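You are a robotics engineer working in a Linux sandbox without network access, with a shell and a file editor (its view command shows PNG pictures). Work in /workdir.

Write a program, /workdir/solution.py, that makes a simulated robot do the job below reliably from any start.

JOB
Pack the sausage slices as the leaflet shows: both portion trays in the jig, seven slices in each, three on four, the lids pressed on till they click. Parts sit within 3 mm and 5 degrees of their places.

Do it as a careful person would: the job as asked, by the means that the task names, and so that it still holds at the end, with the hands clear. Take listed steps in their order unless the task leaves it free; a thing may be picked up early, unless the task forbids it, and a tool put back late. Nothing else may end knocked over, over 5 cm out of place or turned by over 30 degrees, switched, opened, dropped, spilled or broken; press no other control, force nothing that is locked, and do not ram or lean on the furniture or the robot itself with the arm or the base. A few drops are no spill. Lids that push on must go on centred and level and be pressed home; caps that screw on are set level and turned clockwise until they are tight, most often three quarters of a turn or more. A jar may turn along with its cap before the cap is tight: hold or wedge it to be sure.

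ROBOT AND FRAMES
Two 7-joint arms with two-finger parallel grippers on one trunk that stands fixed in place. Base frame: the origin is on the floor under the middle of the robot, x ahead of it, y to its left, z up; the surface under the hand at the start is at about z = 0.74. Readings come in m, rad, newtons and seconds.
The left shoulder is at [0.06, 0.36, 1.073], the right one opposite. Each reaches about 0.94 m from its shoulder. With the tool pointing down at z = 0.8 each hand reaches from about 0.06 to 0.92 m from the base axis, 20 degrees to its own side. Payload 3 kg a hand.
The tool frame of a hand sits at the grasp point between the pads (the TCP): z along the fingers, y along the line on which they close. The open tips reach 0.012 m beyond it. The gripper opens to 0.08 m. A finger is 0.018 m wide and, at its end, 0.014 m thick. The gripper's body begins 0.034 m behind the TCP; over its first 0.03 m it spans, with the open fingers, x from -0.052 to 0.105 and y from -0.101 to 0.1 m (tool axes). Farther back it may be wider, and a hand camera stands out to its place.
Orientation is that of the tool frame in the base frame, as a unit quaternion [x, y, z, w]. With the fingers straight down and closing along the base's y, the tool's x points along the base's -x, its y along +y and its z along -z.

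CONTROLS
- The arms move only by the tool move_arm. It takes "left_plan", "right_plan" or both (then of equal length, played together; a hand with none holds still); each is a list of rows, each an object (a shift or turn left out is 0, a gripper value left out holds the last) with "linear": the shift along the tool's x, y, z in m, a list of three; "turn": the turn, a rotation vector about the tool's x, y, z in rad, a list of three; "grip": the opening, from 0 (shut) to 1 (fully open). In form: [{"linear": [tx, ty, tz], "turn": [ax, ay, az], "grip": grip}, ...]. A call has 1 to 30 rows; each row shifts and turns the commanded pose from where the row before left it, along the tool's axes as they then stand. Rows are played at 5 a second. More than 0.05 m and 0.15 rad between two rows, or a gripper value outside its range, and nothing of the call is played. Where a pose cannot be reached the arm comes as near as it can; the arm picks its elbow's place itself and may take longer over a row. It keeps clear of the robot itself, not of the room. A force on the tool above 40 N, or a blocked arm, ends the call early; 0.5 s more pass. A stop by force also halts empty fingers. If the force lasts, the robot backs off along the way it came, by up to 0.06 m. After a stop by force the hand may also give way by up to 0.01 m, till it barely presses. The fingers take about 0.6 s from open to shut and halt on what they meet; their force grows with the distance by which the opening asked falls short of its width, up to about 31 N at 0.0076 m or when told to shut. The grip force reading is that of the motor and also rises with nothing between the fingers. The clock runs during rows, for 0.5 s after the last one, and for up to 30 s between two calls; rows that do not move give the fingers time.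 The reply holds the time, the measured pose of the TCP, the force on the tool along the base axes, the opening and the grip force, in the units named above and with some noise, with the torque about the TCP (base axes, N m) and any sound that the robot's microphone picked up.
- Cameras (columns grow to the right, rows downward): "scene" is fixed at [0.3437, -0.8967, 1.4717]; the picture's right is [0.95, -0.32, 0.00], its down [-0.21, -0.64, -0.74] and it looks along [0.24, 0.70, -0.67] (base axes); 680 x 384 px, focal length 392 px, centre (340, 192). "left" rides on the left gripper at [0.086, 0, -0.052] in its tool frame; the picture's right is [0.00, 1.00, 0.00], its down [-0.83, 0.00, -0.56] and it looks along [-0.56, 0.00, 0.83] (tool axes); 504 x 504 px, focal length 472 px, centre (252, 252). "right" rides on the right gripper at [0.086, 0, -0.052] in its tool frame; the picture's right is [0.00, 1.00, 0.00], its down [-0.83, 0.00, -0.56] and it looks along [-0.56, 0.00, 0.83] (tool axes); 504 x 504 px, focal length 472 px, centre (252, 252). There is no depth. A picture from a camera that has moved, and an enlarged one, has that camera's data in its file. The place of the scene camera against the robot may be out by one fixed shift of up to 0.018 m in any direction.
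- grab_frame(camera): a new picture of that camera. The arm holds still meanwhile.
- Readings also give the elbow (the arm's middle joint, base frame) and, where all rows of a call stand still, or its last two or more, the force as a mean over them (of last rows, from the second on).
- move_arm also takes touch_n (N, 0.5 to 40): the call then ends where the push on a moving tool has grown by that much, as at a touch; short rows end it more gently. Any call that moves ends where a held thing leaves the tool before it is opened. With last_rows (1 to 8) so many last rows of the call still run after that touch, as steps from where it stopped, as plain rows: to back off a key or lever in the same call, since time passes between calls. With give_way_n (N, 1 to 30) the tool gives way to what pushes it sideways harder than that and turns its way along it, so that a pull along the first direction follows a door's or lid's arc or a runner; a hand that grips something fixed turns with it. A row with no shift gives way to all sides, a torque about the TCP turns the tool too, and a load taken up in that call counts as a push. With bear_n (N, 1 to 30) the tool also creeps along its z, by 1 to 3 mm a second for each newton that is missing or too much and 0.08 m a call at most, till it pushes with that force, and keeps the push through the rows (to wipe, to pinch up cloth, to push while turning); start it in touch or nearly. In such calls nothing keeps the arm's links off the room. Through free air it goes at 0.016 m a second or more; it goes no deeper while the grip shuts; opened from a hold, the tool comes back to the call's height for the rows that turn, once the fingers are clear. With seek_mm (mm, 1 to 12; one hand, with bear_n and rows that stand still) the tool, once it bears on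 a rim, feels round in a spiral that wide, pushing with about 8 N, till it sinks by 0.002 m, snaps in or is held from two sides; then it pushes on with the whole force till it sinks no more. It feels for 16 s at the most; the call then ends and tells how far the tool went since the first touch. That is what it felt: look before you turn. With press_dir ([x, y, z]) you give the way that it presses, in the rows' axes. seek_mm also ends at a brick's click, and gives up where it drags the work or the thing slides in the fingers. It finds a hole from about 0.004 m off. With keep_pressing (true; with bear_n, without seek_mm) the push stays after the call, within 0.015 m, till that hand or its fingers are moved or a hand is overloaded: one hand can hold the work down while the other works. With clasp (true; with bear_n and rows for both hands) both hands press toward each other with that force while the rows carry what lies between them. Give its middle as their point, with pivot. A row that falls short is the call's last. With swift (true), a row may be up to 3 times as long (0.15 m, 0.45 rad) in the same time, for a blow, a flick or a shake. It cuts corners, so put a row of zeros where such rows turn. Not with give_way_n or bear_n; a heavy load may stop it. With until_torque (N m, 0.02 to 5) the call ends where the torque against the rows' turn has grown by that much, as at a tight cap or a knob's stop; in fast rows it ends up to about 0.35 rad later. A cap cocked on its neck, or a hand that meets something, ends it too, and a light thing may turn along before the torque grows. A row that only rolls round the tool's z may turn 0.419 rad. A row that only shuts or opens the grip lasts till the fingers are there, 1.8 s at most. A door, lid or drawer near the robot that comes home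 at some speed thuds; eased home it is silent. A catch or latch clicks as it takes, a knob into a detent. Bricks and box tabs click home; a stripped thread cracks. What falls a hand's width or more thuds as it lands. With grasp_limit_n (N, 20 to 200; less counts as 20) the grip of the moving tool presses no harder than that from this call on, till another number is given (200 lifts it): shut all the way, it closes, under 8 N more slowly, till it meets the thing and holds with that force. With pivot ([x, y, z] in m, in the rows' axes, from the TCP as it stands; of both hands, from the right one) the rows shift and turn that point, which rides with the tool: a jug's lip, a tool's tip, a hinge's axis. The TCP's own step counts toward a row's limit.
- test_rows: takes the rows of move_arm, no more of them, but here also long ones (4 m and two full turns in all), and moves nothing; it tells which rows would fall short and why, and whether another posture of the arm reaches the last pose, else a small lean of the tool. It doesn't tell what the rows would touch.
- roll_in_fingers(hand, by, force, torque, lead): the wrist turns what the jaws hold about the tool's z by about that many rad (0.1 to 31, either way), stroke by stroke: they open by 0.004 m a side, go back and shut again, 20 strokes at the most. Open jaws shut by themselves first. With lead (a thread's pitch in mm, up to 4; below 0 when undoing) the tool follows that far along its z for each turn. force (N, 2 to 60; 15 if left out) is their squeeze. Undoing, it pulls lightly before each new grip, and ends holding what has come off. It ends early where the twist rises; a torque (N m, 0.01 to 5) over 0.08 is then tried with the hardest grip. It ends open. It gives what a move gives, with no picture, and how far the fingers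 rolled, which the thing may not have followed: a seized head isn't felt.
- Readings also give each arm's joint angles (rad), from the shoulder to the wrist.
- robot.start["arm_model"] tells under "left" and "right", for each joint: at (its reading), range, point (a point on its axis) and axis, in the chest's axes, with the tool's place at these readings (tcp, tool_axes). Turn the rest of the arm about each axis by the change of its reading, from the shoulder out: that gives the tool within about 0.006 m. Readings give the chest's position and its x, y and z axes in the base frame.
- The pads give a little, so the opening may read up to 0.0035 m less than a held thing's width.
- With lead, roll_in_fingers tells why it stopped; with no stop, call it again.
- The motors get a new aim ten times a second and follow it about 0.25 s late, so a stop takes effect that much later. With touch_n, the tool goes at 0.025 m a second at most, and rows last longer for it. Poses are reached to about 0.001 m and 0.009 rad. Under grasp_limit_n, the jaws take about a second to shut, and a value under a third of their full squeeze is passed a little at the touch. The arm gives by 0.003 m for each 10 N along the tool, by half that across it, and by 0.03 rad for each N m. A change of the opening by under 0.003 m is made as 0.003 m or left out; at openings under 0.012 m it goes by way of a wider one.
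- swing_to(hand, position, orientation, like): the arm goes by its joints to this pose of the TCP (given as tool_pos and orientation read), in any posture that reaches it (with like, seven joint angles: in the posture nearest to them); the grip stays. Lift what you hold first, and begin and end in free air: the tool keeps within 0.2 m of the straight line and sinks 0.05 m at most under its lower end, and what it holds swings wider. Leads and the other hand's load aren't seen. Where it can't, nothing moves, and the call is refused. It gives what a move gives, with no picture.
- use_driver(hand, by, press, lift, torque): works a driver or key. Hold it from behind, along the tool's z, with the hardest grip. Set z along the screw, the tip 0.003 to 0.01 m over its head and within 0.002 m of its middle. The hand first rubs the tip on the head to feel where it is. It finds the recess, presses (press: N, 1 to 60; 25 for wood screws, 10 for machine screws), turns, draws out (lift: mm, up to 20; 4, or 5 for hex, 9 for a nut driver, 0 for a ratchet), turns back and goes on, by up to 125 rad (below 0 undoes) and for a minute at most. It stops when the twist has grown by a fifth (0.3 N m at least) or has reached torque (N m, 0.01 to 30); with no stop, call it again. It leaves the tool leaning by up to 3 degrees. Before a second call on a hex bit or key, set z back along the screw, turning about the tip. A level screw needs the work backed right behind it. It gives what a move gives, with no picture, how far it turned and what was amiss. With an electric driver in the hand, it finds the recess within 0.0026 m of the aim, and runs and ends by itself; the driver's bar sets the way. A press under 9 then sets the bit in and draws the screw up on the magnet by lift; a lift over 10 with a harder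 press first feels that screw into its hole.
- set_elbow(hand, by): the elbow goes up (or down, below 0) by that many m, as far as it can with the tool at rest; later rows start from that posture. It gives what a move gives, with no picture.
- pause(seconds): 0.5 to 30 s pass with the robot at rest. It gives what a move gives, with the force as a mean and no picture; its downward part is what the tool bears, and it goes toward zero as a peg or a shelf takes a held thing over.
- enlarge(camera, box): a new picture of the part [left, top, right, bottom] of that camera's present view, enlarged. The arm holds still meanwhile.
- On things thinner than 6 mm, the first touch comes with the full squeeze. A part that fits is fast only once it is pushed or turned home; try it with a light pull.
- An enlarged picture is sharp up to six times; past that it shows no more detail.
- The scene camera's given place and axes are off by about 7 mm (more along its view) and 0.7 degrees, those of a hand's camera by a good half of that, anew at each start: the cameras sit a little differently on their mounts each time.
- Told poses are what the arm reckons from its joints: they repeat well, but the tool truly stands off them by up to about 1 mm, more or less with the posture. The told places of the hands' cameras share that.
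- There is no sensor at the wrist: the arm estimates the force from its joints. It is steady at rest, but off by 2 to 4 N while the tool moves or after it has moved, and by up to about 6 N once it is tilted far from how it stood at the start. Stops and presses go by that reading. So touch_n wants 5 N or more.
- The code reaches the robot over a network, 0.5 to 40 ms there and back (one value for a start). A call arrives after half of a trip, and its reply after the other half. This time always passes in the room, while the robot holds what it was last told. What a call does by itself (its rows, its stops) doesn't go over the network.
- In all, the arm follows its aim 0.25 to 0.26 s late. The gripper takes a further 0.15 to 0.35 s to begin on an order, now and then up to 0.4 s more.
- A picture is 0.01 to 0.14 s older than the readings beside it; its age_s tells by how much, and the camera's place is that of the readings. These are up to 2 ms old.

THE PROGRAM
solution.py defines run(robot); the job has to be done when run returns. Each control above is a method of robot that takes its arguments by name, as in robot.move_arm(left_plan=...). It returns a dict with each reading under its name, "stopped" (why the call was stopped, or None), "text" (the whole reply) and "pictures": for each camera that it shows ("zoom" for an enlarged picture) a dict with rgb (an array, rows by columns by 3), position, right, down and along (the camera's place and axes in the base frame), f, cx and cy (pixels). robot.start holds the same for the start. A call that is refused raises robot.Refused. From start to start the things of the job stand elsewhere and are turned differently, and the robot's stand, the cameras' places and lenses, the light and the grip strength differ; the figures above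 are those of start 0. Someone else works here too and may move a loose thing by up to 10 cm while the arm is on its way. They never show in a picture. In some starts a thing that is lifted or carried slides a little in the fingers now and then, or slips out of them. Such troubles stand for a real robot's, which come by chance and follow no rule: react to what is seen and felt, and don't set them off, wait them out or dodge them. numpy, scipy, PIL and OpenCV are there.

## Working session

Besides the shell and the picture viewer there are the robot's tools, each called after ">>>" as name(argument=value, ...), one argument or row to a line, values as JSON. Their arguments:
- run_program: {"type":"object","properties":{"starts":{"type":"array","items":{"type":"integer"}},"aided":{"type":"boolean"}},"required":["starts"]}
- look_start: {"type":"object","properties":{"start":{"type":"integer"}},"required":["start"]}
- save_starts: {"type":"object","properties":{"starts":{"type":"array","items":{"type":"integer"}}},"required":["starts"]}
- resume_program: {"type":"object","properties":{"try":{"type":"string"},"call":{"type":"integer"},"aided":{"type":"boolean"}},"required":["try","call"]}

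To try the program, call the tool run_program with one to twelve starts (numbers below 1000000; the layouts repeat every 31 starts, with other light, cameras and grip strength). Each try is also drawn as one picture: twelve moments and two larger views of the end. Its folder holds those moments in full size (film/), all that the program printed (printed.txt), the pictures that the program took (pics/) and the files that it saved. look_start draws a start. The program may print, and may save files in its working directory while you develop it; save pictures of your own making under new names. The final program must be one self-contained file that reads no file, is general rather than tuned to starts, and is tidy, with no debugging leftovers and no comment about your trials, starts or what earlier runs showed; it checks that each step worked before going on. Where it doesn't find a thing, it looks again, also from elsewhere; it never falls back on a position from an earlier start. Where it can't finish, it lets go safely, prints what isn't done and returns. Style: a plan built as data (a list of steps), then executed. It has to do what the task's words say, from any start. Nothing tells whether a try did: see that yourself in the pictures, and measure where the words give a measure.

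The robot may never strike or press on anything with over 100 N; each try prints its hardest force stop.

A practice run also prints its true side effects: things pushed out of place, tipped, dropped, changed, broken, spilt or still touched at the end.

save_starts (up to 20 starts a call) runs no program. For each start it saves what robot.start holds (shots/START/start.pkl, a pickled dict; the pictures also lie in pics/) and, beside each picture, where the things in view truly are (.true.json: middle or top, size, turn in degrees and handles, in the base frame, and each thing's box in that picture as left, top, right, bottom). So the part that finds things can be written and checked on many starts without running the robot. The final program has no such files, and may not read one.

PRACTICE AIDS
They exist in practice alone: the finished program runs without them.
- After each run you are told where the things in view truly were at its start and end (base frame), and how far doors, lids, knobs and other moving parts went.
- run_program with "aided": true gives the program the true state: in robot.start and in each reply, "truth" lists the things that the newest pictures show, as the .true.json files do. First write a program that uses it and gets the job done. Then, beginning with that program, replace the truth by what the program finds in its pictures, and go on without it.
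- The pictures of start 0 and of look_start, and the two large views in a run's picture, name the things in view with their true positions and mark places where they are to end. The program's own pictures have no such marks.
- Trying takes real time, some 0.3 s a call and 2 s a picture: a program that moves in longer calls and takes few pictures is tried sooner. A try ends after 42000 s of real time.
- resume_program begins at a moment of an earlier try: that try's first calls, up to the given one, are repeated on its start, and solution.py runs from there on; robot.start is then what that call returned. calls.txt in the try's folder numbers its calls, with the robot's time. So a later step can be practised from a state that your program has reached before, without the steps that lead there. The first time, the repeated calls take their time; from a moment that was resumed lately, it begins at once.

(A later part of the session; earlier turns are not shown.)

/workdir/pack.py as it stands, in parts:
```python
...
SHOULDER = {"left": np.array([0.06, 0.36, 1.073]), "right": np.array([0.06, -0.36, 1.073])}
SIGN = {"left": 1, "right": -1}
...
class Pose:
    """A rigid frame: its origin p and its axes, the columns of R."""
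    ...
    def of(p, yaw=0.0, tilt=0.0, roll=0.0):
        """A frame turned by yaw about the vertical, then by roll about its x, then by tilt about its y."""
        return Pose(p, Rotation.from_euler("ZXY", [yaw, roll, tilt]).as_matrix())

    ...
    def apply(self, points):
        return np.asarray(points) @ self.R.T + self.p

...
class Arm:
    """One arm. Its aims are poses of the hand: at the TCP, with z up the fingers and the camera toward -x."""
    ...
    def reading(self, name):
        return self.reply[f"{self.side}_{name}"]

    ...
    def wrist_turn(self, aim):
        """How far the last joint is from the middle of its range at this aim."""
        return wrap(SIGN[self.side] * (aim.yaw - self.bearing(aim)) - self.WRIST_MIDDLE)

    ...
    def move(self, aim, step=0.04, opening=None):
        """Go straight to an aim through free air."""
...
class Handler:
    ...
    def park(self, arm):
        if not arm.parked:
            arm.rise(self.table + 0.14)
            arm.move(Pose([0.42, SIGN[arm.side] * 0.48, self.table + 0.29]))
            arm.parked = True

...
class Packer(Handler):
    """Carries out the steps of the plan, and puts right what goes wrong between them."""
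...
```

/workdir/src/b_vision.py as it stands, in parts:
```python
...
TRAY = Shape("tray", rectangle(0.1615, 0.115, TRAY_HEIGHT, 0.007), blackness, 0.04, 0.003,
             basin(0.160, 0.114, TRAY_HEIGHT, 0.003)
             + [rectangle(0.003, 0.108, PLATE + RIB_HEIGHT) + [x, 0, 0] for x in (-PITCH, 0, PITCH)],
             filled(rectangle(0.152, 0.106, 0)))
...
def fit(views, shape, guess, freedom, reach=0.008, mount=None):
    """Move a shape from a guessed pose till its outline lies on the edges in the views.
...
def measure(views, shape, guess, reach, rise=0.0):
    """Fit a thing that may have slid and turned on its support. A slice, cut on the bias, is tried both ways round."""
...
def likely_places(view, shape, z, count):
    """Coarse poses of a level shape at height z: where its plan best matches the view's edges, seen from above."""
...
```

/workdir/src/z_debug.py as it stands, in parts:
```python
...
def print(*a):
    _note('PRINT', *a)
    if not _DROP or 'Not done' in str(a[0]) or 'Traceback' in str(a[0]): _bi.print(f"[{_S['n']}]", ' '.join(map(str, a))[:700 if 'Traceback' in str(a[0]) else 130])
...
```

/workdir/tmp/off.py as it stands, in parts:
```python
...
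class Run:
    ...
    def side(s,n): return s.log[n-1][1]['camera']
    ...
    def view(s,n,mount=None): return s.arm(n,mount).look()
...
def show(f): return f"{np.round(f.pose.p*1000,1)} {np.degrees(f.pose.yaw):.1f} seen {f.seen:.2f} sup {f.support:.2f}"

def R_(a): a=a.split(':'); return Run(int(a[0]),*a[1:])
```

View /workdir/tmp/a.png

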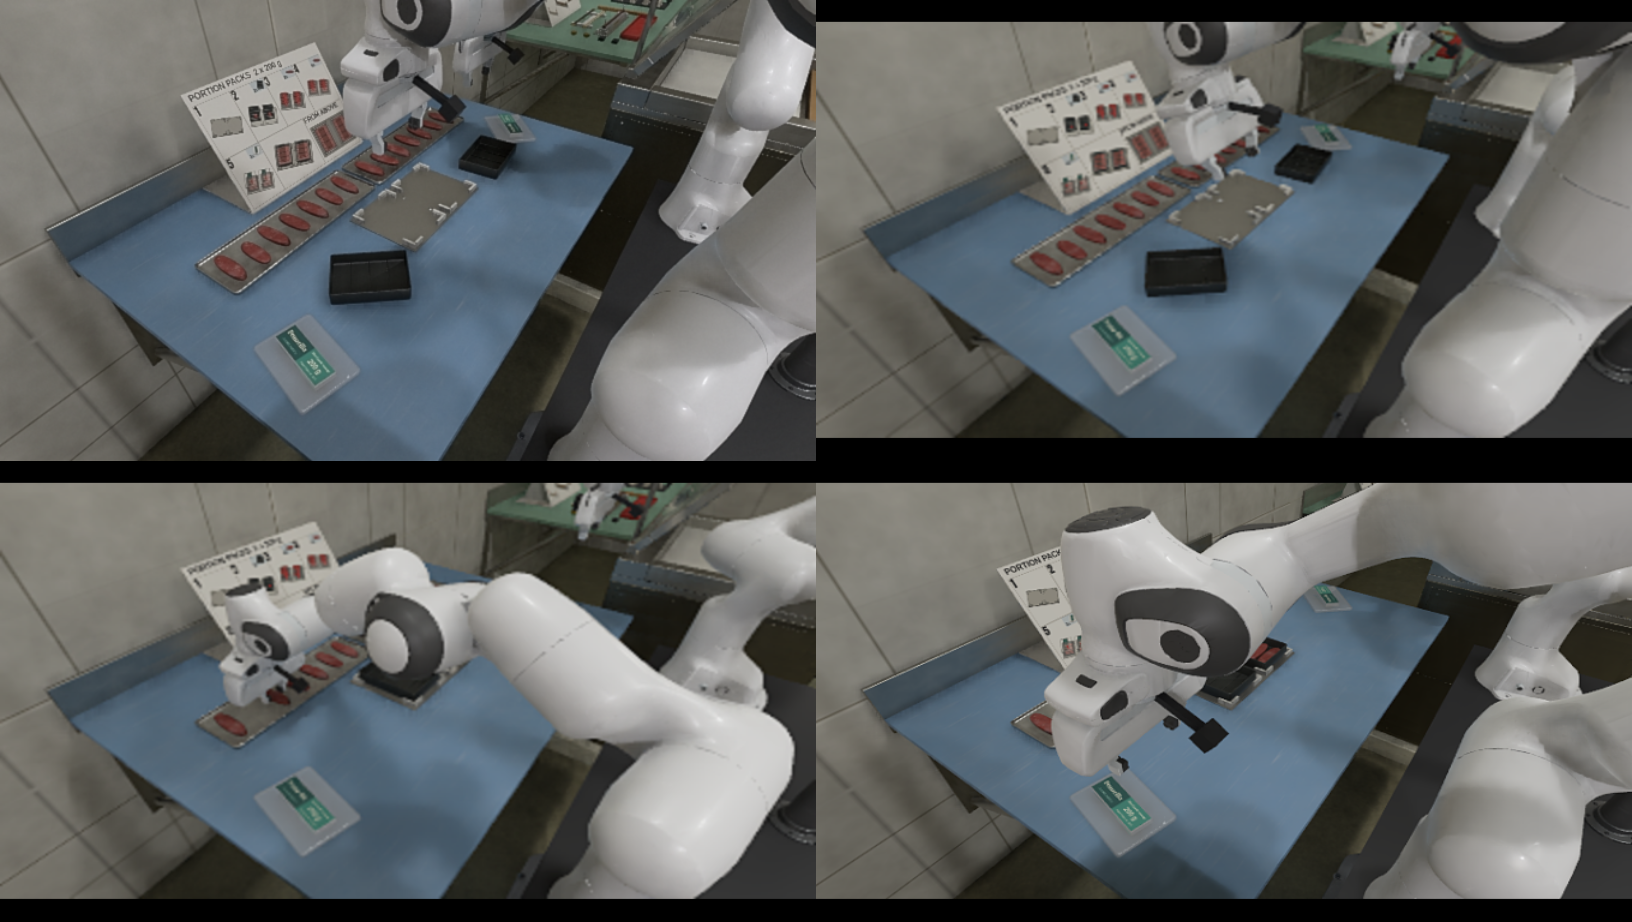

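```bash
cd /workdir/tmp && cat > sw.py <<'EOF'
from off import *
def swivel(rep,h):
    hand=Pose(rep[h+'_tool_pos'],Rotation.from_quat(rep[h+'_orientation']).as_matrix())@Arm.TOOL
    w=hand.apply([0,0,0.207])-SHOULDER[h]; e=np.array(rep[h+'_elbow'])-SHOULDER[h]
    return SIGN[h]*(w[0]*e[1]-w[1]*e[0])/np.hypot(*w[:2]),hand
for run in sys.argv[1:]:
    r=R_(run); o=''
    for h in ('right','left'):
        D=[]
        for n,(nm,k,rep) in enumerate(r.log,1):
            if nm=='move_arm' and h+'_plan' in k:
                s,hand=swivel(rep,h); a=Arm(type('R',(),dict(start=rep)),h)
                D.append((n,s,abs(rep[h+'_elbow'][1]),rep[h+'_joint angles'][6],a.wrist_turn(hand)))
        D=np.array(D); mid=(D[:,3]+0.785); i=np.abs(mid).argmax()
        o+=f" | {h[0]} swivel {np.round(np.percentile(D[:,1],[0,10,50,90,100]),2)} elbow|y| {D[:,2].max():.2f} J7 {mid[i]:.2f} (model {D[i,4]:.2f}) dev {np.abs(mid-D[:,4]).max():.2f}"
    print(run,o)
EOF
python3 sw.py 12:0 13:1 13:3 18:6 20:5 20:6 21:5 21:6
```

```text
12:0  | r swivel [-0.05 -0.03  0.01  0.06  0.08] elbow|y| 0.48 J7 -2.43 (model -2.64) dev 0.43 | l swivel [-0.1  -0.08 -0.02  0.02  0.13] elbow|y| 0.47 J7 -2.53 (model -2.55) dev 0.89
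13:1  | r swivel [-0.09 -0.02  0.    0.05  0.11] elbow|y| 0.48 J7 -2.42 (model -2.60) dev 0.87 | l swivel [-0.11 -0.07 -0.02  0.02  0.15] elbow|y| 0.49 J7 -2.29 (model -2.31) dev 0.64
13:3  | r swivel [-0.04 -0.01  0.04  0.1   0.13] elbow|y| 0.51 J7 -2.10 (model -2.45) dev 1.53 | l swivel [-0.16 -0.11 -0.06  0.03  0.19] elbow|y| 0.52 J7 -2.22 (model -2.29) dev 0.83
18:6  | r swivel [-0.05 -0.02  0.01  0.06  0.08] elbow|y| 0.51 J7 -2.47 (model -2.69) dev 1.59 | l swivel [-0.01  0.    0.01  0.04  0.09] elbow|y| 0.38 J7 1.99 (model 2.24) dev 0.83
20:5  | r swivel [-0.09 -0.06  0.01  0.03  0.14] elbow|y| 0.47 J7 -2.44 (model -2.51) dev 1.03 | l swivel [-0.03 -0.02 -0.    0.05  0.08] elbow|y| 0.41 J7 -2.21 (model -2.38) dev 1.07
20:6  | r swivel [-0.22 -0.15 -0.01  0.15  0.23] elbow|y| 0.62 J7 -2.88 (model -2.63) dev 1.22 | l swivel [-0.28 -0.24 -0.09  0.02  0.18] elbow|y| 0.52 J7 -2.65 (model -2.20) dev 1.39
21:5  | r swivel [-0.07  0.    0.09  0.18  0.23] elbow|y| 0.59 J7 2.87 (model 2.34) dev 1.19 | l swivel [-0.02 -0.02  0.02  0.05  0.08] elbow|y| 0.39 J7 -2.22 (model -2.38) dev 0.78
21:6  | r swivel [-0.11 -0.08 -0.01  0.04  0.14] elbow|y| 0.50 J7 -2.72 (model -2.69) dev 1.56 | l swivel [-0.13 -0.08 -0.03  0.02  0.21] elbow|y| 0.55 J7 -2.31 (model -2.21) dev 1.35
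```

```bash
cd /workdir && cat pack.py > solution.py && cat >> solution.py <<'EOF'

def run(robot):
    P = Packer(robot)
    arm = P.arms['right']
    def st(tag):
        w = arm.hand.apply([0, 0, 0.207]) - SHOULDER['right']; e = np.array(arm.reading('elbow')) - SHOULDER['right']
        print(tag, f"t {arm.reply['time_s']} sw {-(w[0]*e[1]-w[1]*e[0])/np.hypot(*w[:2]):.3f}", np.round(arm.hand.p, 4), np.round(arm.reading('joint angles'), 2), arm.reading('elbow')[2], arm.reply['stopped'],
              [l[:100] for l in arm.reply['text'].split('\n') if not l.startswith(('time_s', 'left', 'right', 'chest', 'truth'))])
    def el(by):
        try: arm.reply = robot.set_elbow(hand='right', by=by); st(f'  el {by}')
        except robot.Refused as e: print('refused', e)
    P.park(P.arms['left'])
    for aim in (Pose([0.6, -0.15, 0.9]), Pose.of([0.5, -0.3, 0.85], 1.0), Pose.of([0.8, -0.2, 0.85], 0, 0.3)):
        arm.move(aim); st('at')
        el(0.2); el(-0.03); el(0.2)
    arm.move(Pose.of([0.53, -0.32, 0.85], -1.4)); st('at')
    arm.move(Pose.of([0.53, -0.32, 0.85], -1.65)); st('at'); el(0.2)
    arm.move(Pose.of([0.53, -0.32, 0.85], -0.5)); st('at'); el(0.2)
    P.park(arm); st('park'); el(0.2)
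EOF
```

```text
(no output)
```

>>> run_program(
  starts=[6],
)

```text
start 6: the program crashed; ended at 20 s after 12 calls; force stops 0; side effects: none; picture: runs/022_start6/film.png
truly, at the start (base frame, m): portion tray middle [0.438, 0.068, 0.756], turned -72.0 degrees; frozen sausage slice middle [0.784, 0.302, 0.749], turned -4.0 degrees; frozen sausage slice middle [0.776, 0.241, 0.749], turned 174.0 degrees; frozen sausage slice middle [0.782, 0.18, 0.749], turned 1.0 degrees; frozen sausage slice middle [0.779, 0.119, 0.749], turned 180.0 degrees; frozen sausage slice middle [0.775, 0.058, 0.749], turned 2.0 degrees; frozen sausage slice middle [0.778, -0.003, 0.749], turned 174.0 degrees; frozen sausage slice middle [0.775, -0.064, 0.749], turned -6.0 degrees; portion tray middle [0.569, -0.353, 0.756], turned -88.0 degrees; frozen sausage slice middle [0.767, -0.206, 0.749], turned 3.0 degrees; frozen sausage slice middle [0.763, -0.267, 0.749], turned -177.0 degrees; frozen sausage slice middle [0.763, -0.328, 0.749], turned -1.0 degrees; frozen sausage slice middle [0.77, -0.389, 0.749], turned 179.0 degrees; frozen sausage slice middle [0.765, -0.45, 0.749], turned -4.0 degrees; frozen sausage slice middle [0.768, -0.511, 0.749], turned 180.0 degrees; frozen sausage slice middle [0.761, -0.572, 0.749], turned 2.0 degrees
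truly, at the end (base frame, m): portion tray middle [0.438, 0.068, 0.756], turned -72.0 degrees; frozen sausage slice middle [0.784, 0.302, 0.749], turned -4.0 degrees; frozen sausage slice middle [0.776, 0.241, 0.749], turned 174.0 degrees; frozen sausage slice middle [0.782, 0.18, 0.749], turned 1.0 degrees; frozen sausage slice middle [0.779, 0.119, 0.749], turned 180.0 degrees; frozen sausage slice middle [0.775, 0.058, 0.749], turned 2.0 degrees; frozen sausage slice middle [0.778, -0.003, 0.749], turned 174.0 degrees; frozen sausage slice middle [0.775, -0.064, 0.749], turned -6.0 degrees; portion tray middle [0.569, -0.353, 0.756], turned -88.0 degrees; frozen sausage slice middle [0.767, -0.206, 0.749], turned 3.0 degrees; frozen sausage slice middle [0.763, -0.267, 0.749], turned -177.0 degrees; frozen sausage slice middle [0.763, -0.328, 0.749], turned -1.0 degrees; frozen sausage slice middle [0.77, -0.389, 0.749], turned 179.0 degrees; frozen sausage slice middle [0.765, -0.45, 0.749], turned -4.0 degrees; frozen sausage slice middle [0.768, -0.511, 0.749], turned 180.0 degrees; frozen sausage slice middle [0.761, -0.572, 0.749], turned 2.0 degrees
at t 4.7 sw 0.014 [ 0.5995 -0.1494  0.8995] [ 0.22  0.33  0.15  2.11 -0.07  0.71  0.42] 1.345 None []
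  el 0.2 t 5.5 sw 0.014 [ 0.5995 -0.1496  0.8996] [ 0.22  0.33  0.15  2.11 -0.07  0.71  0.42] 1.345 None []
  el -0.03 t 7.3 sw 0.126 [ 0.5997 -0.1503  0.8999] [-0.56  0.56  0.97  2.08 -0.64  0.84  0.79] 1.316 None []
  el 0.2 t 8.7 sw 0.045 [ 0.6    -0.1503  0.9   ] [-0.07  0.36  0.45  2.1  -0.24  0.72  0.53] 1.342 None []
at t 11.2 sw 0.031 [ 0.5005 -0.2997  0.8497] [-0.45  0.17  0.56  2.58 -0.21  0.42 -0.71] 1.373 None []
  el 0.2 t 12.1 sw 0.031 [ 0.5005 -0.2996  0.8496] [-0.45  0.17  0.56  2.58 -0.21  0.43 -0.71] 1.373 None []
  el -0.03 t 13.7 sw 0.134 [ 0.5    -0.3002  0.849 ] [-1.15  0.44  1.17  2.53 -0.79  0.58 -0.3 ] 1.346 None []
  el 0.2 t 15.1 sw 0.051 [ 0.5004 -0.3001  0.8499] [-0.71  0.21  0.78  2.58 -0.34  0.44 -0.62] 1.3699 None []
Traceback (most recent call last):
  File "solution.py", line 1259, in run
    arm.move(aim); st('at')
    ~~~~~~~~^^^^^
  File "solution.py", line 544, in move
    raise Trouble(f"the {self.side} arm fell short of {np.round(aim.p, 3)}")
<run_path>.Trouble: the right arm fell short of [ 0.8  -0.2   0.85]
```

```bash
cd /workdir/tmp && python3 - <<'EOF'
from off import *
r=R_('21:5')
for n in [n for n in r.file if 48<n<=77]:
    v=r.view(n)
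    for p in likely_places(v,TRAY,0.7404,3):
        if min(np.linalg.norm(p.p[:2]-c) for c in ([0.581,-0.31],[0.564,0.244]))<0.02:
            f0=fit([v],TRAY,p,[.012,.012,0,0,0,.18],0.012); f=measure([v],TRAY,p,0.012)
            if f.seen>0.5: print(n,r.side(n),show(f0),'|',show(f))
EOF
```

```text
50 left [559.3 242.  740.4] 40.8 seen 0.54 sup 0.90 | [559.2 241.9 740.4] 40.8 seen 0.54 sup 0.90
52 left [563.8 245.6 740.4] 40.7 seen 0.99 sup 0.86 | [563.8 245.6 740.4] 40.7 seen 0.99 sup 0.85
54 left [563.5 245.  740.4] 40.7 seen 1.00 sup 0.74 | [563.5 245.  740.4] 40.7 seen 1.00 sup 0.74
60 left [561.8 244.  740.4] 40.5 seen 0.56 sup 0.83 | [561.8 244.  740.4] 40.5 seen 0.56 sup 0.83
67 right [ 581.  -309.9  740.4] -83.9 seen 1.00 sup 0.66 | [ 581.  -309.9  740.4] -83.9 seen 1.00 sup 0.66
69 right [ 579.2 -318.2  740.4] -83.8 seen 1.00 sup 0.66 | [ 579.2 -318.2  740.4] -83.8 seen 1.00 sup 0.67
75 right [ 579.1 -309.7  740.4] -84.0 seen 0.63 sup 0.93 | [ 579.1 -309.7  740.4] -84.0 seen 0.63 sup 0.94
```

```bash
cd /workdir && ./build.sh && cat build.sh && cat src/a_head.py src/c_arm.py
```

```text
1245 pack.py
#!/bin/bash
cd /workdir; cat src/[a-e]_*.py > pack.py
if [ "$1" = clean ]; then cp pack.py solution.py; else cat pack.py src/z_debug.py > solution.py; fi
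python3 -c "import ast;ast.parse(open('/workdir/solution.py').read())" && python3 -c "exec(open('/workdir/solution.py').read())" && wc -l pack.py
"""Pack fourteen sausage slices into two lidded portion trays, as the leaflet shows.

Everything is found with the two hand cameras, by fitting the outlines of known shapes.
Lengths are in m and angles in rad; poses are in the base frame unless said otherwise.
"""
import re
from collections import Counter, namedtuple
from itertools import product

import cv2
import numpy as np
from scipy.ndimage import maximum_filter
from scipy.optimize import linprog
from scipy.spatial import Delaunay
from scipy.spatial.transform import Rotation

# The robot.
SHOULDER = {"left": np.array([0.06, 0.36, 1.073]), "right": np.array([0.06, -0.36, 1.073])}
SIGN = {"left": 1, "right": -1}
FULL_OPENING = 0.08
NARROW_OPENING = 0.014      # for touching and pushing with the finger tips
TIP = 0.012                 # how far the finger tips reach beyond the TCP
FINGER = 0.0144             # thickness of a finger's end
FINGER_WIDTH = 0.018

# The workplace.
NOMINAL_TABLE = 0.74
WORK_AREA = np.array([[0.25, -0.80], [1.0, 0.70]])
PLATE = 0.004               # thickness of the jig's plate, of a tray's floor and of a steel sheet
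POCKET_Y = 0.076            # from the jig's middle to a pocket's middle
TRAY_HEIGHT = 0.032
RIB_HEIGHT = 0.0045
SLICE_WIDTH, SLICE_THICKNESS = 0.034, 0.010
LID_HEIGHT = 0.022          # from the skirt's foot to the label
LID_HOME = 0.048            # from the tray's foot to the label of a lid that is pressed home
PITCH = 0.0385              # from slice to slice along a tray


class Trouble(Exception):
    """An action went wrong in a way that another attempt may mend."""


# ---------------------------------------------------------------- geometry

def rot(vector):
    return Rotation.from_rotvec(vector).as_matrix()


def rotvec(matrix):
    return Rotation.from_matrix(matrix).as_rotvec()


def wrap(angle, period=2 * np.pi):
    return (angle + period / 2) % period - period / 2


class Pose:
    """A rigid frame: its origin p and its axes, the columns of R."""

    def __init__(self, p, R=np.eye(3)):
        self.p, self.R = np.array(p, float), R

    @staticmethod
    def of(p, yaw=0.0, tilt=0.0, roll=0.0):
        """A frame turned by yaw about the vertical, then by roll about its x, then by tilt about its y."""
        return Pose(p, Rotation.from_euler("ZXY", [yaw, roll, tilt]).as_matrix())

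    def __matmul__(self, other):
        return Pose(self.apply(other.p), self.R @ other.R)

    def apply(self, points):
        return np.asarray(points) @ self.R.T + self.p

    def inverse(self):
        return Pose(-self.p @ self.R, self.R.T)

    def nudged(self, change):
        """The pose after a shift and a turn (six numbers) in its own axes."""
        return self @ Pose(change[:3], rot(change[3:]))

    def shifted(self, x=0.0, y=0.0, z=0.0):
        return Pose(self.p + [x, y, z], self.R)

    def at(self, z):
        return Pose([*self.p[:2], z], self.R)

    def levelled(self):
        return Pose.of(self.p, self.yaw)

    def both_ways(self):
        return self, self @ Pose.of([0, 0, 0], np.pi)

    def distance(self, other):
        return np.linalg.norm(self.p[:2] - other.p[:2])

    @property
    def z(self):
        return self.p[2]

    @property
    def yaw(self):
        return np.arctan2(-self.R[0, 1], self.R[1, 1])

    @property
    def tilt(self):
        return np.arctan2(-self.R[2, 0], self.R[2, 2])

    @property
    def roll(self):
        return np.arcsin(np.clip(self.R[2, 1], -1, 1))

    @property
    def lean(self):
        return np.arccos(min(1.0, abs(self.R[2, 2])))


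def lattice(xs, ys, zs):
    return np.array(list(product(xs, ys, zs)), float)


def rectangle(length, width, z, radius=0.0):
    """Points round a level rectangle with rounded corners."""
    points = []
    for quarter, (sx, sy) in enumerate([(1, 1), (-1, 1), (-1, -1), (1, -1)]):
        for angle in np.linspace(quarter, quarter + 1, 5 if radius else 1) * np.pi / 2:
            points.append([sx * (length / 2 - radius) + radius * np.cos(angle),
                           sy * (width / 2 - radius) + radius * np.sin(angle), z])
    return np.array(points)


def oval(half_length, half_width, x, z):
    """Points round one face of a slice: an ellipse with the slight bulges that a sausage has."""
    t = np.linspace(0, 2 * np.pi, 64, endpoint=False)
    bulge = 1 - 0.008 * np.sin(2 * t) + 0.004 * np.sin(3 * t) - 0.028 * np.cos(4 * t - 0.53) - 0.008 * np.cos(5 * t)
    return np.c_[x + half_length * bulge * np.cos(t), half_width * bulge * np.sin(t), z + 0 * t]


def filled(outline):
    """Points all over the level figure with this outline."""
    low, high = outline.min(0), outline.max(0)
    points = lattice(np.arange(low[0], high[0], 0.0025), np.arange(low[1], high[1], 0.0025), [low[2]])
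    return points[Delaunay(outline[:, :2]).find_simplex(points[:, :2]) >= 0]


def basin(length, width, height, wall):
    """The top faces of the floor and the four walls of an open box."""
    return ([rectangle(length, width, PLATE)]
            + [rectangle(wall, width, height) + [sign * (length - wall) / 2, 0, 0] for sign in (-1, 1)]
            + [rectangle(length, wall, height) + [0, sign * (width - wall) / 2, 0] for sign in (-1, 1)])


class Relief:
    """The height of what stands on the table, made from convex bodies."""

    CELL = 0.001

    def __init__(self, table, bodies):
        heights = np.full(self.cells(WORK_AREA[1]) + 1, table, np.float32)
        for body in sorted(bodies, key=lambda body: body[:, 2].max()):
            cv2.fillConvexPoly(heights, cv2.convexHull(self.cells(body)[:, ::-1]), body[:, 2].max())
        self.heights = cv2.dilate(heights, np.ones((3, 3), np.uint8))

    def cells(self, points):
        return np.rint((np.clip(points[..., :2], *WORK_AREA) - WORK_AREA[0]) / self.CELL).astype(np.int32)

    def under(self, points):
        return self.heights[tuple(np.moveaxis(self.cells(points), -1, 0))]

    def gaps(self, points):
        return points[..., 2] - self.under(points)

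    def rest(self, pose, sole):
        """How a thing with this flat sole comes to lie where it is: with its middle as low as can be."""
        points = pose.apply(sole)
        plan = (points - pose.p) @ pose.levelled().R[:, :2]
        z, *slopes = linprog([1, 0, 0], -np.c_[np.ones(len(plan)), plan], -self.under(points),
                             bounds=[(None, None), (-2, 2), (-2, 2)]).x
        z -= sole[0, 2] * np.linalg.norm([1, *slopes])
        return Pose.of([*pose.p[:2], z], pose.yaw, -np.arctan(slopes[0]), np.arctan(slopes[1]))


# ---------------------------------------------------------------- arms

def hand_points(opening, closed):
    """Points on the underside of the hand, and of the room that its fingers sweep as they shut to a width."""
    along = np.linspace(-FINGER_WIDTH / 2, FINGER_WIDTH / 2, 7)
    finger = np.r_[lattice(along, np.linspace(closed / 2, opening / 2 + FINGER, 9), [-TIP]),
                   lattice(along, [opening / 2 + FINGER + 0.004], [0.014])]
    body = lattice(np.linspace(-0.105, 0.052, 33), np.linspace(-0.101, 0.101, 42), [0.034])
    return np.r_[finger, finger * [1, -1, 1], body]


class Arm:
    """One arm. Its aims are poses of the hand: at the TCP, with z up the fingers and the camera toward -x."""

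    TOOL = Pose([0, 0, 0], np.diag([-1.0, 1.0, -1.0]))
    CAMERA = Pose.of([-0.086, 0.0, 0.052], tilt=-0.593)     # it looks down its z
    WRIST_MIDDLE, WRIST_SWING = -0.785, 2.70
    STRETCH = 0.707         # the most that the wrist's centre may be from the shoulder

    def __init__(self, robot, side):
        self.robot, self.side = robot, side
        self.reply = robot.start
        self.base = Pose([0, 0, 0])     # turns this arm's own reckoning into the one that both arms share
        self.mount = np.zeros(6)        # how the camera sits off its told pose
        self.parked = False
        self.clicked = False            # whether a click was heard since this was last cleared

    def reading(self, name):
        return self.reply[f"{self.side}_{name}"]

    @property
    def hand(self):
        axes = Rotation.from_quat(self.reading("orientation")).as_matrix()
        return self.base @ Pose(self.reading("tool_pos"), axes) @ self.TOOL

    @property
    def holding(self):
        return self.reading("finger_force") > 6.0 and self.reading("gripper_width") > 0.0015

    def bearing(self, aim):
        x, y, _ = aim.p - SHOULDER[self.side]
        return np.arctan2(y, x)

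    def wrist_turn(self, aim):
        """How far the last joint is from the middle of its range at this aim."""
        return wrap(SIGN[self.side] * (aim.yaw - self.bearing(aim)) - self.WRIST_MIDDLE)

    def turn(self, start, end):
        """The change of yaw between two aims, the way round that the wrist allows."""
        return (self.bearing(end) - self.bearing(start)
                + SIGN[self.side] * (self.wrist_turn(end) - self.wrist_turn(start)))

    def stretch(self, aim):
        axis = -aim.R[:, 2]
        wrist = aim.p - 0.207 * axis - SHOULDER[self.side]
        return np.hypot(np.linalg.norm(np.cross(wrist, axis)) - 0.088, wrist @ axis)

    def reaches(self, aim):
        return self.stretch(aim) <= self.STRETCH and abs(self.wrist_turn(aim)) <= self.WRIST_SWING

    def viewing(self, point, distance, yaw, tilt, roll=0.0):
        """The aim that puts a point in the middle of the camera's picture."""
        return Pose.of(point, yaw, tilt, roll) @ Pose(-self.CAMERA.apply([0, 0, -distance]))

    def viewpoint(self, point, distance, slant):
        """The handiest aim from which the camera sees a point along a line with this slant (x, y), or None."""
        def cost(aim):
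            line = (aim @ self.CAMERA).R[:, 2]
            return 8 * np.linalg.norm(line[:2] - slant) + 0.2 * abs(self.turn(self.hand, aim)) + abs(aim.roll)

        aims = [self.viewing(point, distance, *angles) for angles in
                product(np.radians(np.arange(-180, 180, 15)), (0.0, 0.15, 0.3, 0.45, 0.55), (-0.25, 0.0, 0.25))]
        return min(filter(self.reaches, aims), key=cost, default=None)

    def play(self, rows, **options):
        """Play rows; returns why they were stopped, if they were."""
        for first in range(0, len(rows), 30):
            try:
                self.reply = self.robot.move_arm(**{f"{self.side}_plan": rows[first:first + 30]}, **options)
            except self.robot.Refused as refusal:
                raise Trouble(f"a move of the {self.side} arm was refused: {refusal}") from refusal
            self.clicked |= bool(re.search("heard.*(snap|click)", self.reply["text"]))
            if self.reply["stopped"]:
                break
        return self.reply["stopped"]

    def rows(self, aim, step):
        """The rows of a way from the measured pose to an aim that is straight for both the TCP and the wrist."""
        start = last = self.hand
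        first, final = (rotvec(pose.R @ pose.levelled().R.T) for pose in (start, aim))
        way, lean, turn = aim.p - start.p, final - first, self.turn(start, aim)
        count = int(max(np.linalg.norm(way) / step, (np.linalg.norm(lean) + abs(turn)) / 0.13)) + 1
        rows = []
        for share in np.arange(1, count + 1) / count:
            pose = Pose(start.p + share * way, rot(first + share * lean) @ rot([0, 0, start.yaw + share * turn]))
            change, last = (last @ self.TOOL).inverse() @ pose @ self.TOOL, pose
            rows.append({"linear": change.p.tolist(), "turn": rotvec(change.R).tolist()})
        return rows

    def arrived(self, aim, within):
        miss = aim.inverse() @ self.hand
        return np.linalg.norm(miss.p) < within and np.linalg.norm(rotvec(miss.R)) < 12 * within

    def move(self, aim, step=0.04, opening=None):
        """Go straight to an aim through free air."""
        self.parked = False
        for _ in range(3):
            rows = self.rows(aim, step) + [{}, {}]
            if opening is not None:
                rows[0]["grip"] = opening / FULL_OPENING
            if self.play(rows):
                raise Trouble(f"the {self.side} arm was stopped: {self.reply['stopped']}")
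            if self.arrived(aim, 0.004):
                return
        raise Trouble(f"the {self.side} arm fell short of {np.round(aim.p, 3)}")

    def settle(self, aim):
        """Make up for what friction in the joints has left of the way to an aim."""
        for _ in range(3):
            if not self.arrived(aim, 0.0008):
                self.move(aim, 0.015)

    def feel(self, aim, force=7.0, step=0.004, **options):
        """Go slowly toward an aim; returns whether a touch cut the way short."""
        stopped = self.play(self.rows(aim, step), touch_n=force, **options)
        if stopped and "left the tool" in stopped:
            raise Trouble(f"the {self.side} arm was stopped: {stopped}")
        return bool(stopped)

    def lower(self, aim, slack):
        """Come straight down on an aim, ready to stop; a touch may end the way this far above it."""
        self.settle(aim.at(self.hand.z))
        for _ in range(2):
            if not self.feel(aim):
                return self.settle(aim)
            if self.hand.z < aim.z + slack:
                return None
        raise Trouble(f"the {self.side} hand met something on its way down")

    def rise(self, z):
        if self.hand.z < z - 0.003:
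            self.move(self.hand.at(z), 0.02)

    def wait(self):
        self.play([{}, {}])

    def grip(self, opening):
        self.play([{"grip": opening / FULL_OPENING}], grasp_limit_n=20)

    def look(self):
        """A view from the hand's camera, without the fingers."""
        view = View(self.robot.grab_frame(camera=self.side)["pictures"][self.side], self.base, self.mount)
        inside = self.reading("gripper_width") / 2
        for sign in (-1, 1):
            across = sign * np.array([inside - 0.001, inside + FINGER + 0.003])
            view.hide(self.hand.apply(lattice([-0.0105, 0.01], across, [-TIP - 0.001, 0.04])))
        return view
```

```bash
cd /workdir && cat src/b_vision.py
```

```text
# ---------------------------------------------------------------- vision

def paleness(r, g, b):
    return (r - b) / (r + b + 60)


def blackness(r, g, b):
    return (0.3 * r - b) / 150


def redness(r, g, b):
    return (r - g) / (r + g + 150)


def greenness(r, g, b):
    return (g - r) / 100


# outline: points whose hull is what a camera sees of the thing; feature: a colour measure that is higher on it
# than round it, by contrast at the least; cell: the grid of the coarse search; bodies: what fingers can run into;
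# sole: the points on which it stands.
Shape = namedtuple("Shape", "name outline feature contrast cell bodies sole", defaults=(None,))

JIG_POSTS = [lattice(sx * np.array(xs), pocket + sy * np.array(ys), [0, 0.0135])
             for pocket, sx, sy in product((-POCKET_Y, POCKET_Y), (-1, 1), (-1, 1))
             for xs, ys in [((0.054, 0.091), (0.059, 0.068)), ((0.082, 0.091), (0.029, 0.068))]]
JIG = Shape("jig", rectangle(0.192, 0.298, 0), paleness, 0.04, 0.004, [rectangle(0.192, 0.298, 0)] + JIG_POSTS)
SHEET = Shape("sheet", rectangle(0.140, 0.452, 0.012), paleness, 0.04, 0.004, basin(0.140, 0.452, 0.012, 0.005))
TRAY = Shape("tray", rectangle(0.1615, 0.115, TRAY_HEIGHT, 0.007), blackness, 0.04, 0.003,
             basin(0.160, 0.114, TRAY_HEIGHT, 0.003)
             + [rectangle(0.003, 0.108, PLATE + RIB_HEIGHT) + [x, 0, 0] for x in (-PITCH, 0, PITCH)],
             filled(rectangle(0.152, 0.106, 0)))
SLICE = Shape("slice", np.r_[oval(0.0476, 0.0168, 0.0027, 0.005), oval(0.0477, 0.0163, -0.0019, -0.002)],
              redness, 0.014, 0.002, [oval(0.047, SLICE_WIDTH / 2, 0, SLICE_THICKNESS / 2)],
              filled(oval(0.043, 0.013, -0.002, -SLICE_THICKNESS / 2)))
LID = Shape("lid", rectangle(0.1292, 0.0401, 0.0023), greenness, 0.05, 0.0025,
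            [rectangle(0.168, 0.122, -0.012), rectangle(0.130, 0.043, 0)],
            filled(rectangle(0.162, 0.116, -LID_HEIGHT)))


class View:
    """A picture with its camera's pose and a mask of the pixels that may be used."""

    def __init__(self, picture, base, mount):
        axes = np.c_[picture["right"], picture["down"], picture["along"]]
        self.told = base @ Pose(picture["position"], rot(rotvec(axes)))
        self.camera = self.told.nudged(mount)
        self.f = picture["f"]
        self.centre = np.array([picture["cx"], picture["cy"]]) - 0.5
        self.rgb = cv2.GaussianBlur(np.asarray(picture["rgb"], np.float32), (0, 0), 0.8)
        self.clear = np.ones(self.rgb.shape[:2], np.float32)
        self.features = {}

    def local(self, points):
        return (points - self.camera.p) @ self.camera.R

    def project(self, points):
        local = self.local(points)
        return self.f * local[..., :2] / np.maximum(local[..., 2:], 0.005) + self.centre

    def region(self, points):
        """The mask of the pixels that a convex body covers."""
        mask = np.zeros_like(self.clear)
        cv2.fillConvexPoly(mask, cv2.convexHull(np.rint(self.project(points)).astype(np.int32)), 1.0)
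        return mask

    def hide(self, points):
        self.clear = self.clear * (1 - self.region(points))

    def hide_edge(self, points, margin):
        """Leave out a band along the outline of a convex body."""
        depth = self.local(points)[:, 2]
        if depth.min() > 0.02:
            outline = cv2.convexHull(np.rint(self.project(points)).astype(np.int32))
            cv2.polylines(self.clear, [outline], True, 0.0, int(2 * margin * self.f / depth.mean()) + 1)

    def sample(self, feature, pixels):
        """The feature at these pixels, and which of them may be used."""
        if feature not in self.features:
            self.features[feature] = feature(*np.moveaxis(self.rgb, 2, 0))
        pixels = np.clip(pixels, -9, 9999).astype(np.float32)
        return (cv2.remap(self.features[feature], pixels, None, cv2.INTER_LINEAR),
                cv2.remap(self.clear, pixels, None, cv2.INTER_LINEAR) > 0.999)


def silhouette(view, points, count=160):
    """Evenly spread points on a convex body's outline in a view, with their outward normals."""
    pixels = view.project(points)
    first = cv2.convexHull(pixels.astype(np.float32), returnPoints=False)[:, 0]
    second = np.roll(first, -1)
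    lengths = np.linalg.norm(points[second] - points[first], axis=1)
    ends = np.cumsum(lengths)
    along = (np.arange(count) + 0.5) / count * ends[-1]
    k = np.searchsorted(ends, along)
    share = ((ends[k] - along) / lengths[k])[:, None]
    side = pixels[second[k]] - pixels[first[k]]
    normals = np.c_[side[:, 1], -side[:, 0]] / np.linalg.norm(side, axis=1, keepdims=True)
    return share * points[first[k]] + (1 - share) * points[second[k]], normals


def edges(view, shape, points, normals, reach):
    """How many pixels out from each point the shape's edge lies, its contrast (0 for none), and if it is in view."""
    scale = view.f / np.maximum(view.local(points)[:, 2], 0.005)
    step = np.maximum(reach * scale, 4.0) / 16
    gap = np.maximum(2 * step, 1.3)[:, None]
    offsets = np.arange(-16, 17) * step[:, None]
    pixels = view.project(points)[:, None]
    inner, inner_clear = view.sample(shape.feature, pixels + (offsets - gap)[..., None] * normals[:, None])
    outer, outer_clear = view.sample(shape.feature, pixels + (offsets + gap)[..., None] * normals[:, None])
    clear = inner_clear & outer_clear
    drop = np.where(clear, inner - outer, 0)
    peaks = drop[:, 1:-1] * ((drop[:, 1:-1] >= drop[:, :-2]) & (drop[:, 1:-1] >= drop[:, 2:]))
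    rows, best = np.arange(len(points)), 1 + peaks.argmax(1)
    before, peak, after = (drop[rows, best + k] for k in (-1, 0, 1))
    between = np.clip(0.5 * (before - after) / np.minimum(before - 2 * peak + after, -1e-9), -1, 1)
    seen, contrast = clear[:, 10:23].all(1), peaks[rows, best - 1]
    return (best - 16 + between) * step, contrast * seen * (contrast > shape.contrast), seen, step * 16, scale


class Fit(namedtuple("Fit", "pose seen support strength")):
    """A fitted pose, the share of its outline that was in view, the share of that on edges, and their strength."""

    def good(self, seen, support):
        return self.seen >= seen and self.support >= support


def fit(views, shape, guess, freedom, reach=0.008, mount=None):
    """Move a shape from a guessed pose till its outline lies on the edges in the views.

    freedom tells how far the guess may be out, for three shifts and three turns in the shape's axes.
    If a mount is given, this correction of the camera's pose is fitted too, in place.
    """
    spread = np.r_[freedom, [0.01] * 3 + [0.02] * 3 if mount is not None else [0] * 6] + 1e-7
    change = np.r_[np.zeros(6), mount if mount is not None else np.zeros(6)]
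    for width in np.maximum(reach * 0.7 ** np.arange(10), 0.0015):
        pose = guess.nudged(change[:6])
        normal, target = np.diag(spread ** -2.0), -change * spread ** -2.0
        total = in_view = on_edge = strength = 0
        for view in views:
            points, normals = silhouette(view, pose.apply(shape.outline))
            offset, contrast, seen, span, scale = edges(view, shape, points, normals, width)
            local = view.local(points)
            slope = np.c_[normals, -(normals * local[:, :2]).sum(1) / np.maximum(local[:, 2], 0.005)]
            slope *= scale[:, None]
            own = slope @ view.camera.R.T @ pose.R
            jacobian = np.c_[own, np.cross((points - pose.p) @ pose.R, own), -slope, np.cross(slope, local)]
            weight = (contrast > 0) / (1 + (3 * offset / span) ** 2) ** 2 / (0.5 * span) ** 2
            normal += jacobian.T @ (weight[:, None] * jacobian)
            target += jacobian.T @ (weight * offset)
            total, in_view = total + len(points), in_view + seen.sum()
            match = (contrast > 0) / (1 + (offset / np.maximum(2.0, 0.001 * scale)) ** 4)
            on_edge, strength = on_edge + match.sum(), strength + match @ np.sqrt(contrast)
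        change += np.linalg.solve(normal, target)
        if mount is not None:
            mount[:] = change[6:]
            for view in views:
                view.camera = view.told.nudged(mount)
    return Fit(guess.nudged(change[:6]), in_view / total, on_edge / max(in_view, 1), strength / total)


def best_fit(views, shape, guesses, freedom, reach, by="support"):
    return max((fit(views, shape, guess, freedom, reach) for guess in guesses), key=lambda result: getattr(result, by))


def measure(views, shape, guess, reach, rise=0.0):
    """Fit a thing that may have slid and turned on its support. A slice, cut on the bias, is tried both ways round."""
    freedom = [reach, reach, rise, 0, 0, 15 * reach]
    result = best_fit(views, shape, guess.both_ways() if shape is SLICE else [guess], freedom, reach)
    if shape is TRAY:       # Highlights give the rim a second edge inside the true one.
        steps = [(x, 0, 0) for x in (0, 0.0018, -0.0018, 0.0034, -0.0034)] + [(0, 0.0018, 0), (0, -0.0018, 0)]
        result = best_fit(views, shape, [result.pose @ Pose(step) for step in steps], freedom, 0.0015, "strength")
    return result


def likely_places(view, shape, z, count):
    """Coarse poses of a level shape at height z: where its plan best matches the view's edges, seen from above."""
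    axes = [np.arange(low, high, shape.cell) for low, high in WORK_AREA.T]
    grid = np.stack(np.meshgrid(*axes, [z + shape.outline[:, 2].max()], indexing="ij"), -1)[:, :, 0]
    values, clear = view.sample(shape.feature, view.project(grid))
    clear = cv2.erode((clear & (view.local(grid)[..., 2] > 0.02)).astype(np.uint8), np.ones((5, 5), np.uint8))
    if clear.sum() < 100:
        return []
    window = tuple(slice(index.min(), index.max() + 1) for index in np.nonzero(clear))
    slopes = np.array(np.gradient(cv2.GaussianBlur(values[window], (0, 0), 0.8)))
    slopes *= clear[window] / (np.hypot(*slopes) + shape.contrast / 2)
    radius = int(np.linalg.norm(shape.outline[:, :2], axis=1).max() / shape.cell) + 4
    yaws = np.radians(np.arange(-90, 90, 4))
    scores = np.zeros((len(yaws), *slopes[0].shape), np.float32)
    for score, yaw in zip(scores, yaws):
        plan = np.zeros((2 * radius + 1,) * 2, np.float32)
        corners = np.rint(Pose.of([0, 0, 0], yaw).apply(shape.outline)[:, 1::-1] / shape.cell) + radius
        cv2.fillConvexPoly(plan, cv2.convexHull(corners.astype(np.int32)), 1.0)
        normals = np.array(np.gradient(cv2.GaussianBlur(plan, (0, 0), 1.0)))
        for slope, normal in zip(slopes, normals / np.hypot(*normals).sum()):
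            score += cv2.filter2D(slope, -1, normal, borderType=cv2.BORDER_CONSTANT)
    peaks = np.argwhere((scores == maximum_filter(scores, 9, mode=("wrap", "constant", "constant"))) & (scores > 0.15))
    return [Pose.of([*grid[window][i, j, :2], z], yaws[k])
            for k, i, j in sorted(peaks, key=lambda peak: -scores[tuple(peak)])[:count]]


def search(view, shape, z, count, rise=0.0, seen=0.8):
    """The fits of the things of this shape that lie level at height z, give or take rise, mostly inside a view."""
    fits = [measure([view], shape, place, 4 * shape.cell, rise) for place in likely_places(view, shape, z, count)]
    return [result for result in fits if result.good(seen, 0.7)]


def distinct(fits, apart):
    """The best fit of each thing, the best first."""
    kept = []
    for result in sorted(fits, key=lambda result: -result.support * result.seen ** 0.25):
        if all(result.pose.distance(other.pose) > apart for other in kept):
            kept.append(result)
    return kept


def find_stray(views, shape, z, known, relief):
    """The pose of a thing that lies anyhow, at height z or above, and isn't one of the known ones; or None."""
    def best(guesses):
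        fits = [fit(views, shape, guess, freedom, 0.008) for guess in guesses]
        return distinct([result for result in fits if -0.01 < result.pose.z - z < 0.06 and result.seen > 0.25], 0.01)

    def along_sight(eye, pose, rise):
        return eye + (pose.p - eye) * (z + rise - eye[2]) / (pose.z - eye[2])

    freedom, rises = [0.015, 0.015, 0.015, 0.5, 0.3, 0.2], (0.0, 0.011, 0.022, 0.033)
    rolls = (0, -0.6, 0.6, -1.2, 1.2) if shape is SLICE else (0, -0.25, 0.25)
    leans = [(0, roll) for roll in rolls] + [(-0.3, 0), (0.3, 0)]
    places = [(view.camera.p, place) for view in views
              for place in likely_places(view, shape, z + 0.015, 16 if shape is SLICE else 4)]
    for view, pose in product(views, known):
        view.hide_edge(pose.apply(shape.outline), 0.003)
    rough = best(Pose(along_sight(eye, place, rise), place.R) for eye, place in places for rise in rises)
    fine = best(Pose.of(along_sight(views[0].camera.p, result.pose, rise), result.pose.yaw, tilt, roll)
                for result in rough[:4] for rise in rises for tilt, roll in leans)
    if not fine:
        return None
    free = resting = best_fit(views, shape, fine[0].pose.both_ways(), freedom, 0.004)
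    if not free.good(0.25, 0.65):
        return None
    for _ in range(2):
        resting = fit(views, shape, relief.rest(resting.pose, shape.sole), [0.004, 0.004, 0.001, 0, 0, 0.05], 0.004)
    return resting.pose if resting.support > 0.8 * free.support else free.pose


def coincide(pose, other):
    return np.linalg.norm(pose.p - other.p) < 0.007 and abs(pose.R[:, 0] @ other.R[:, 0]) > 0.96
```

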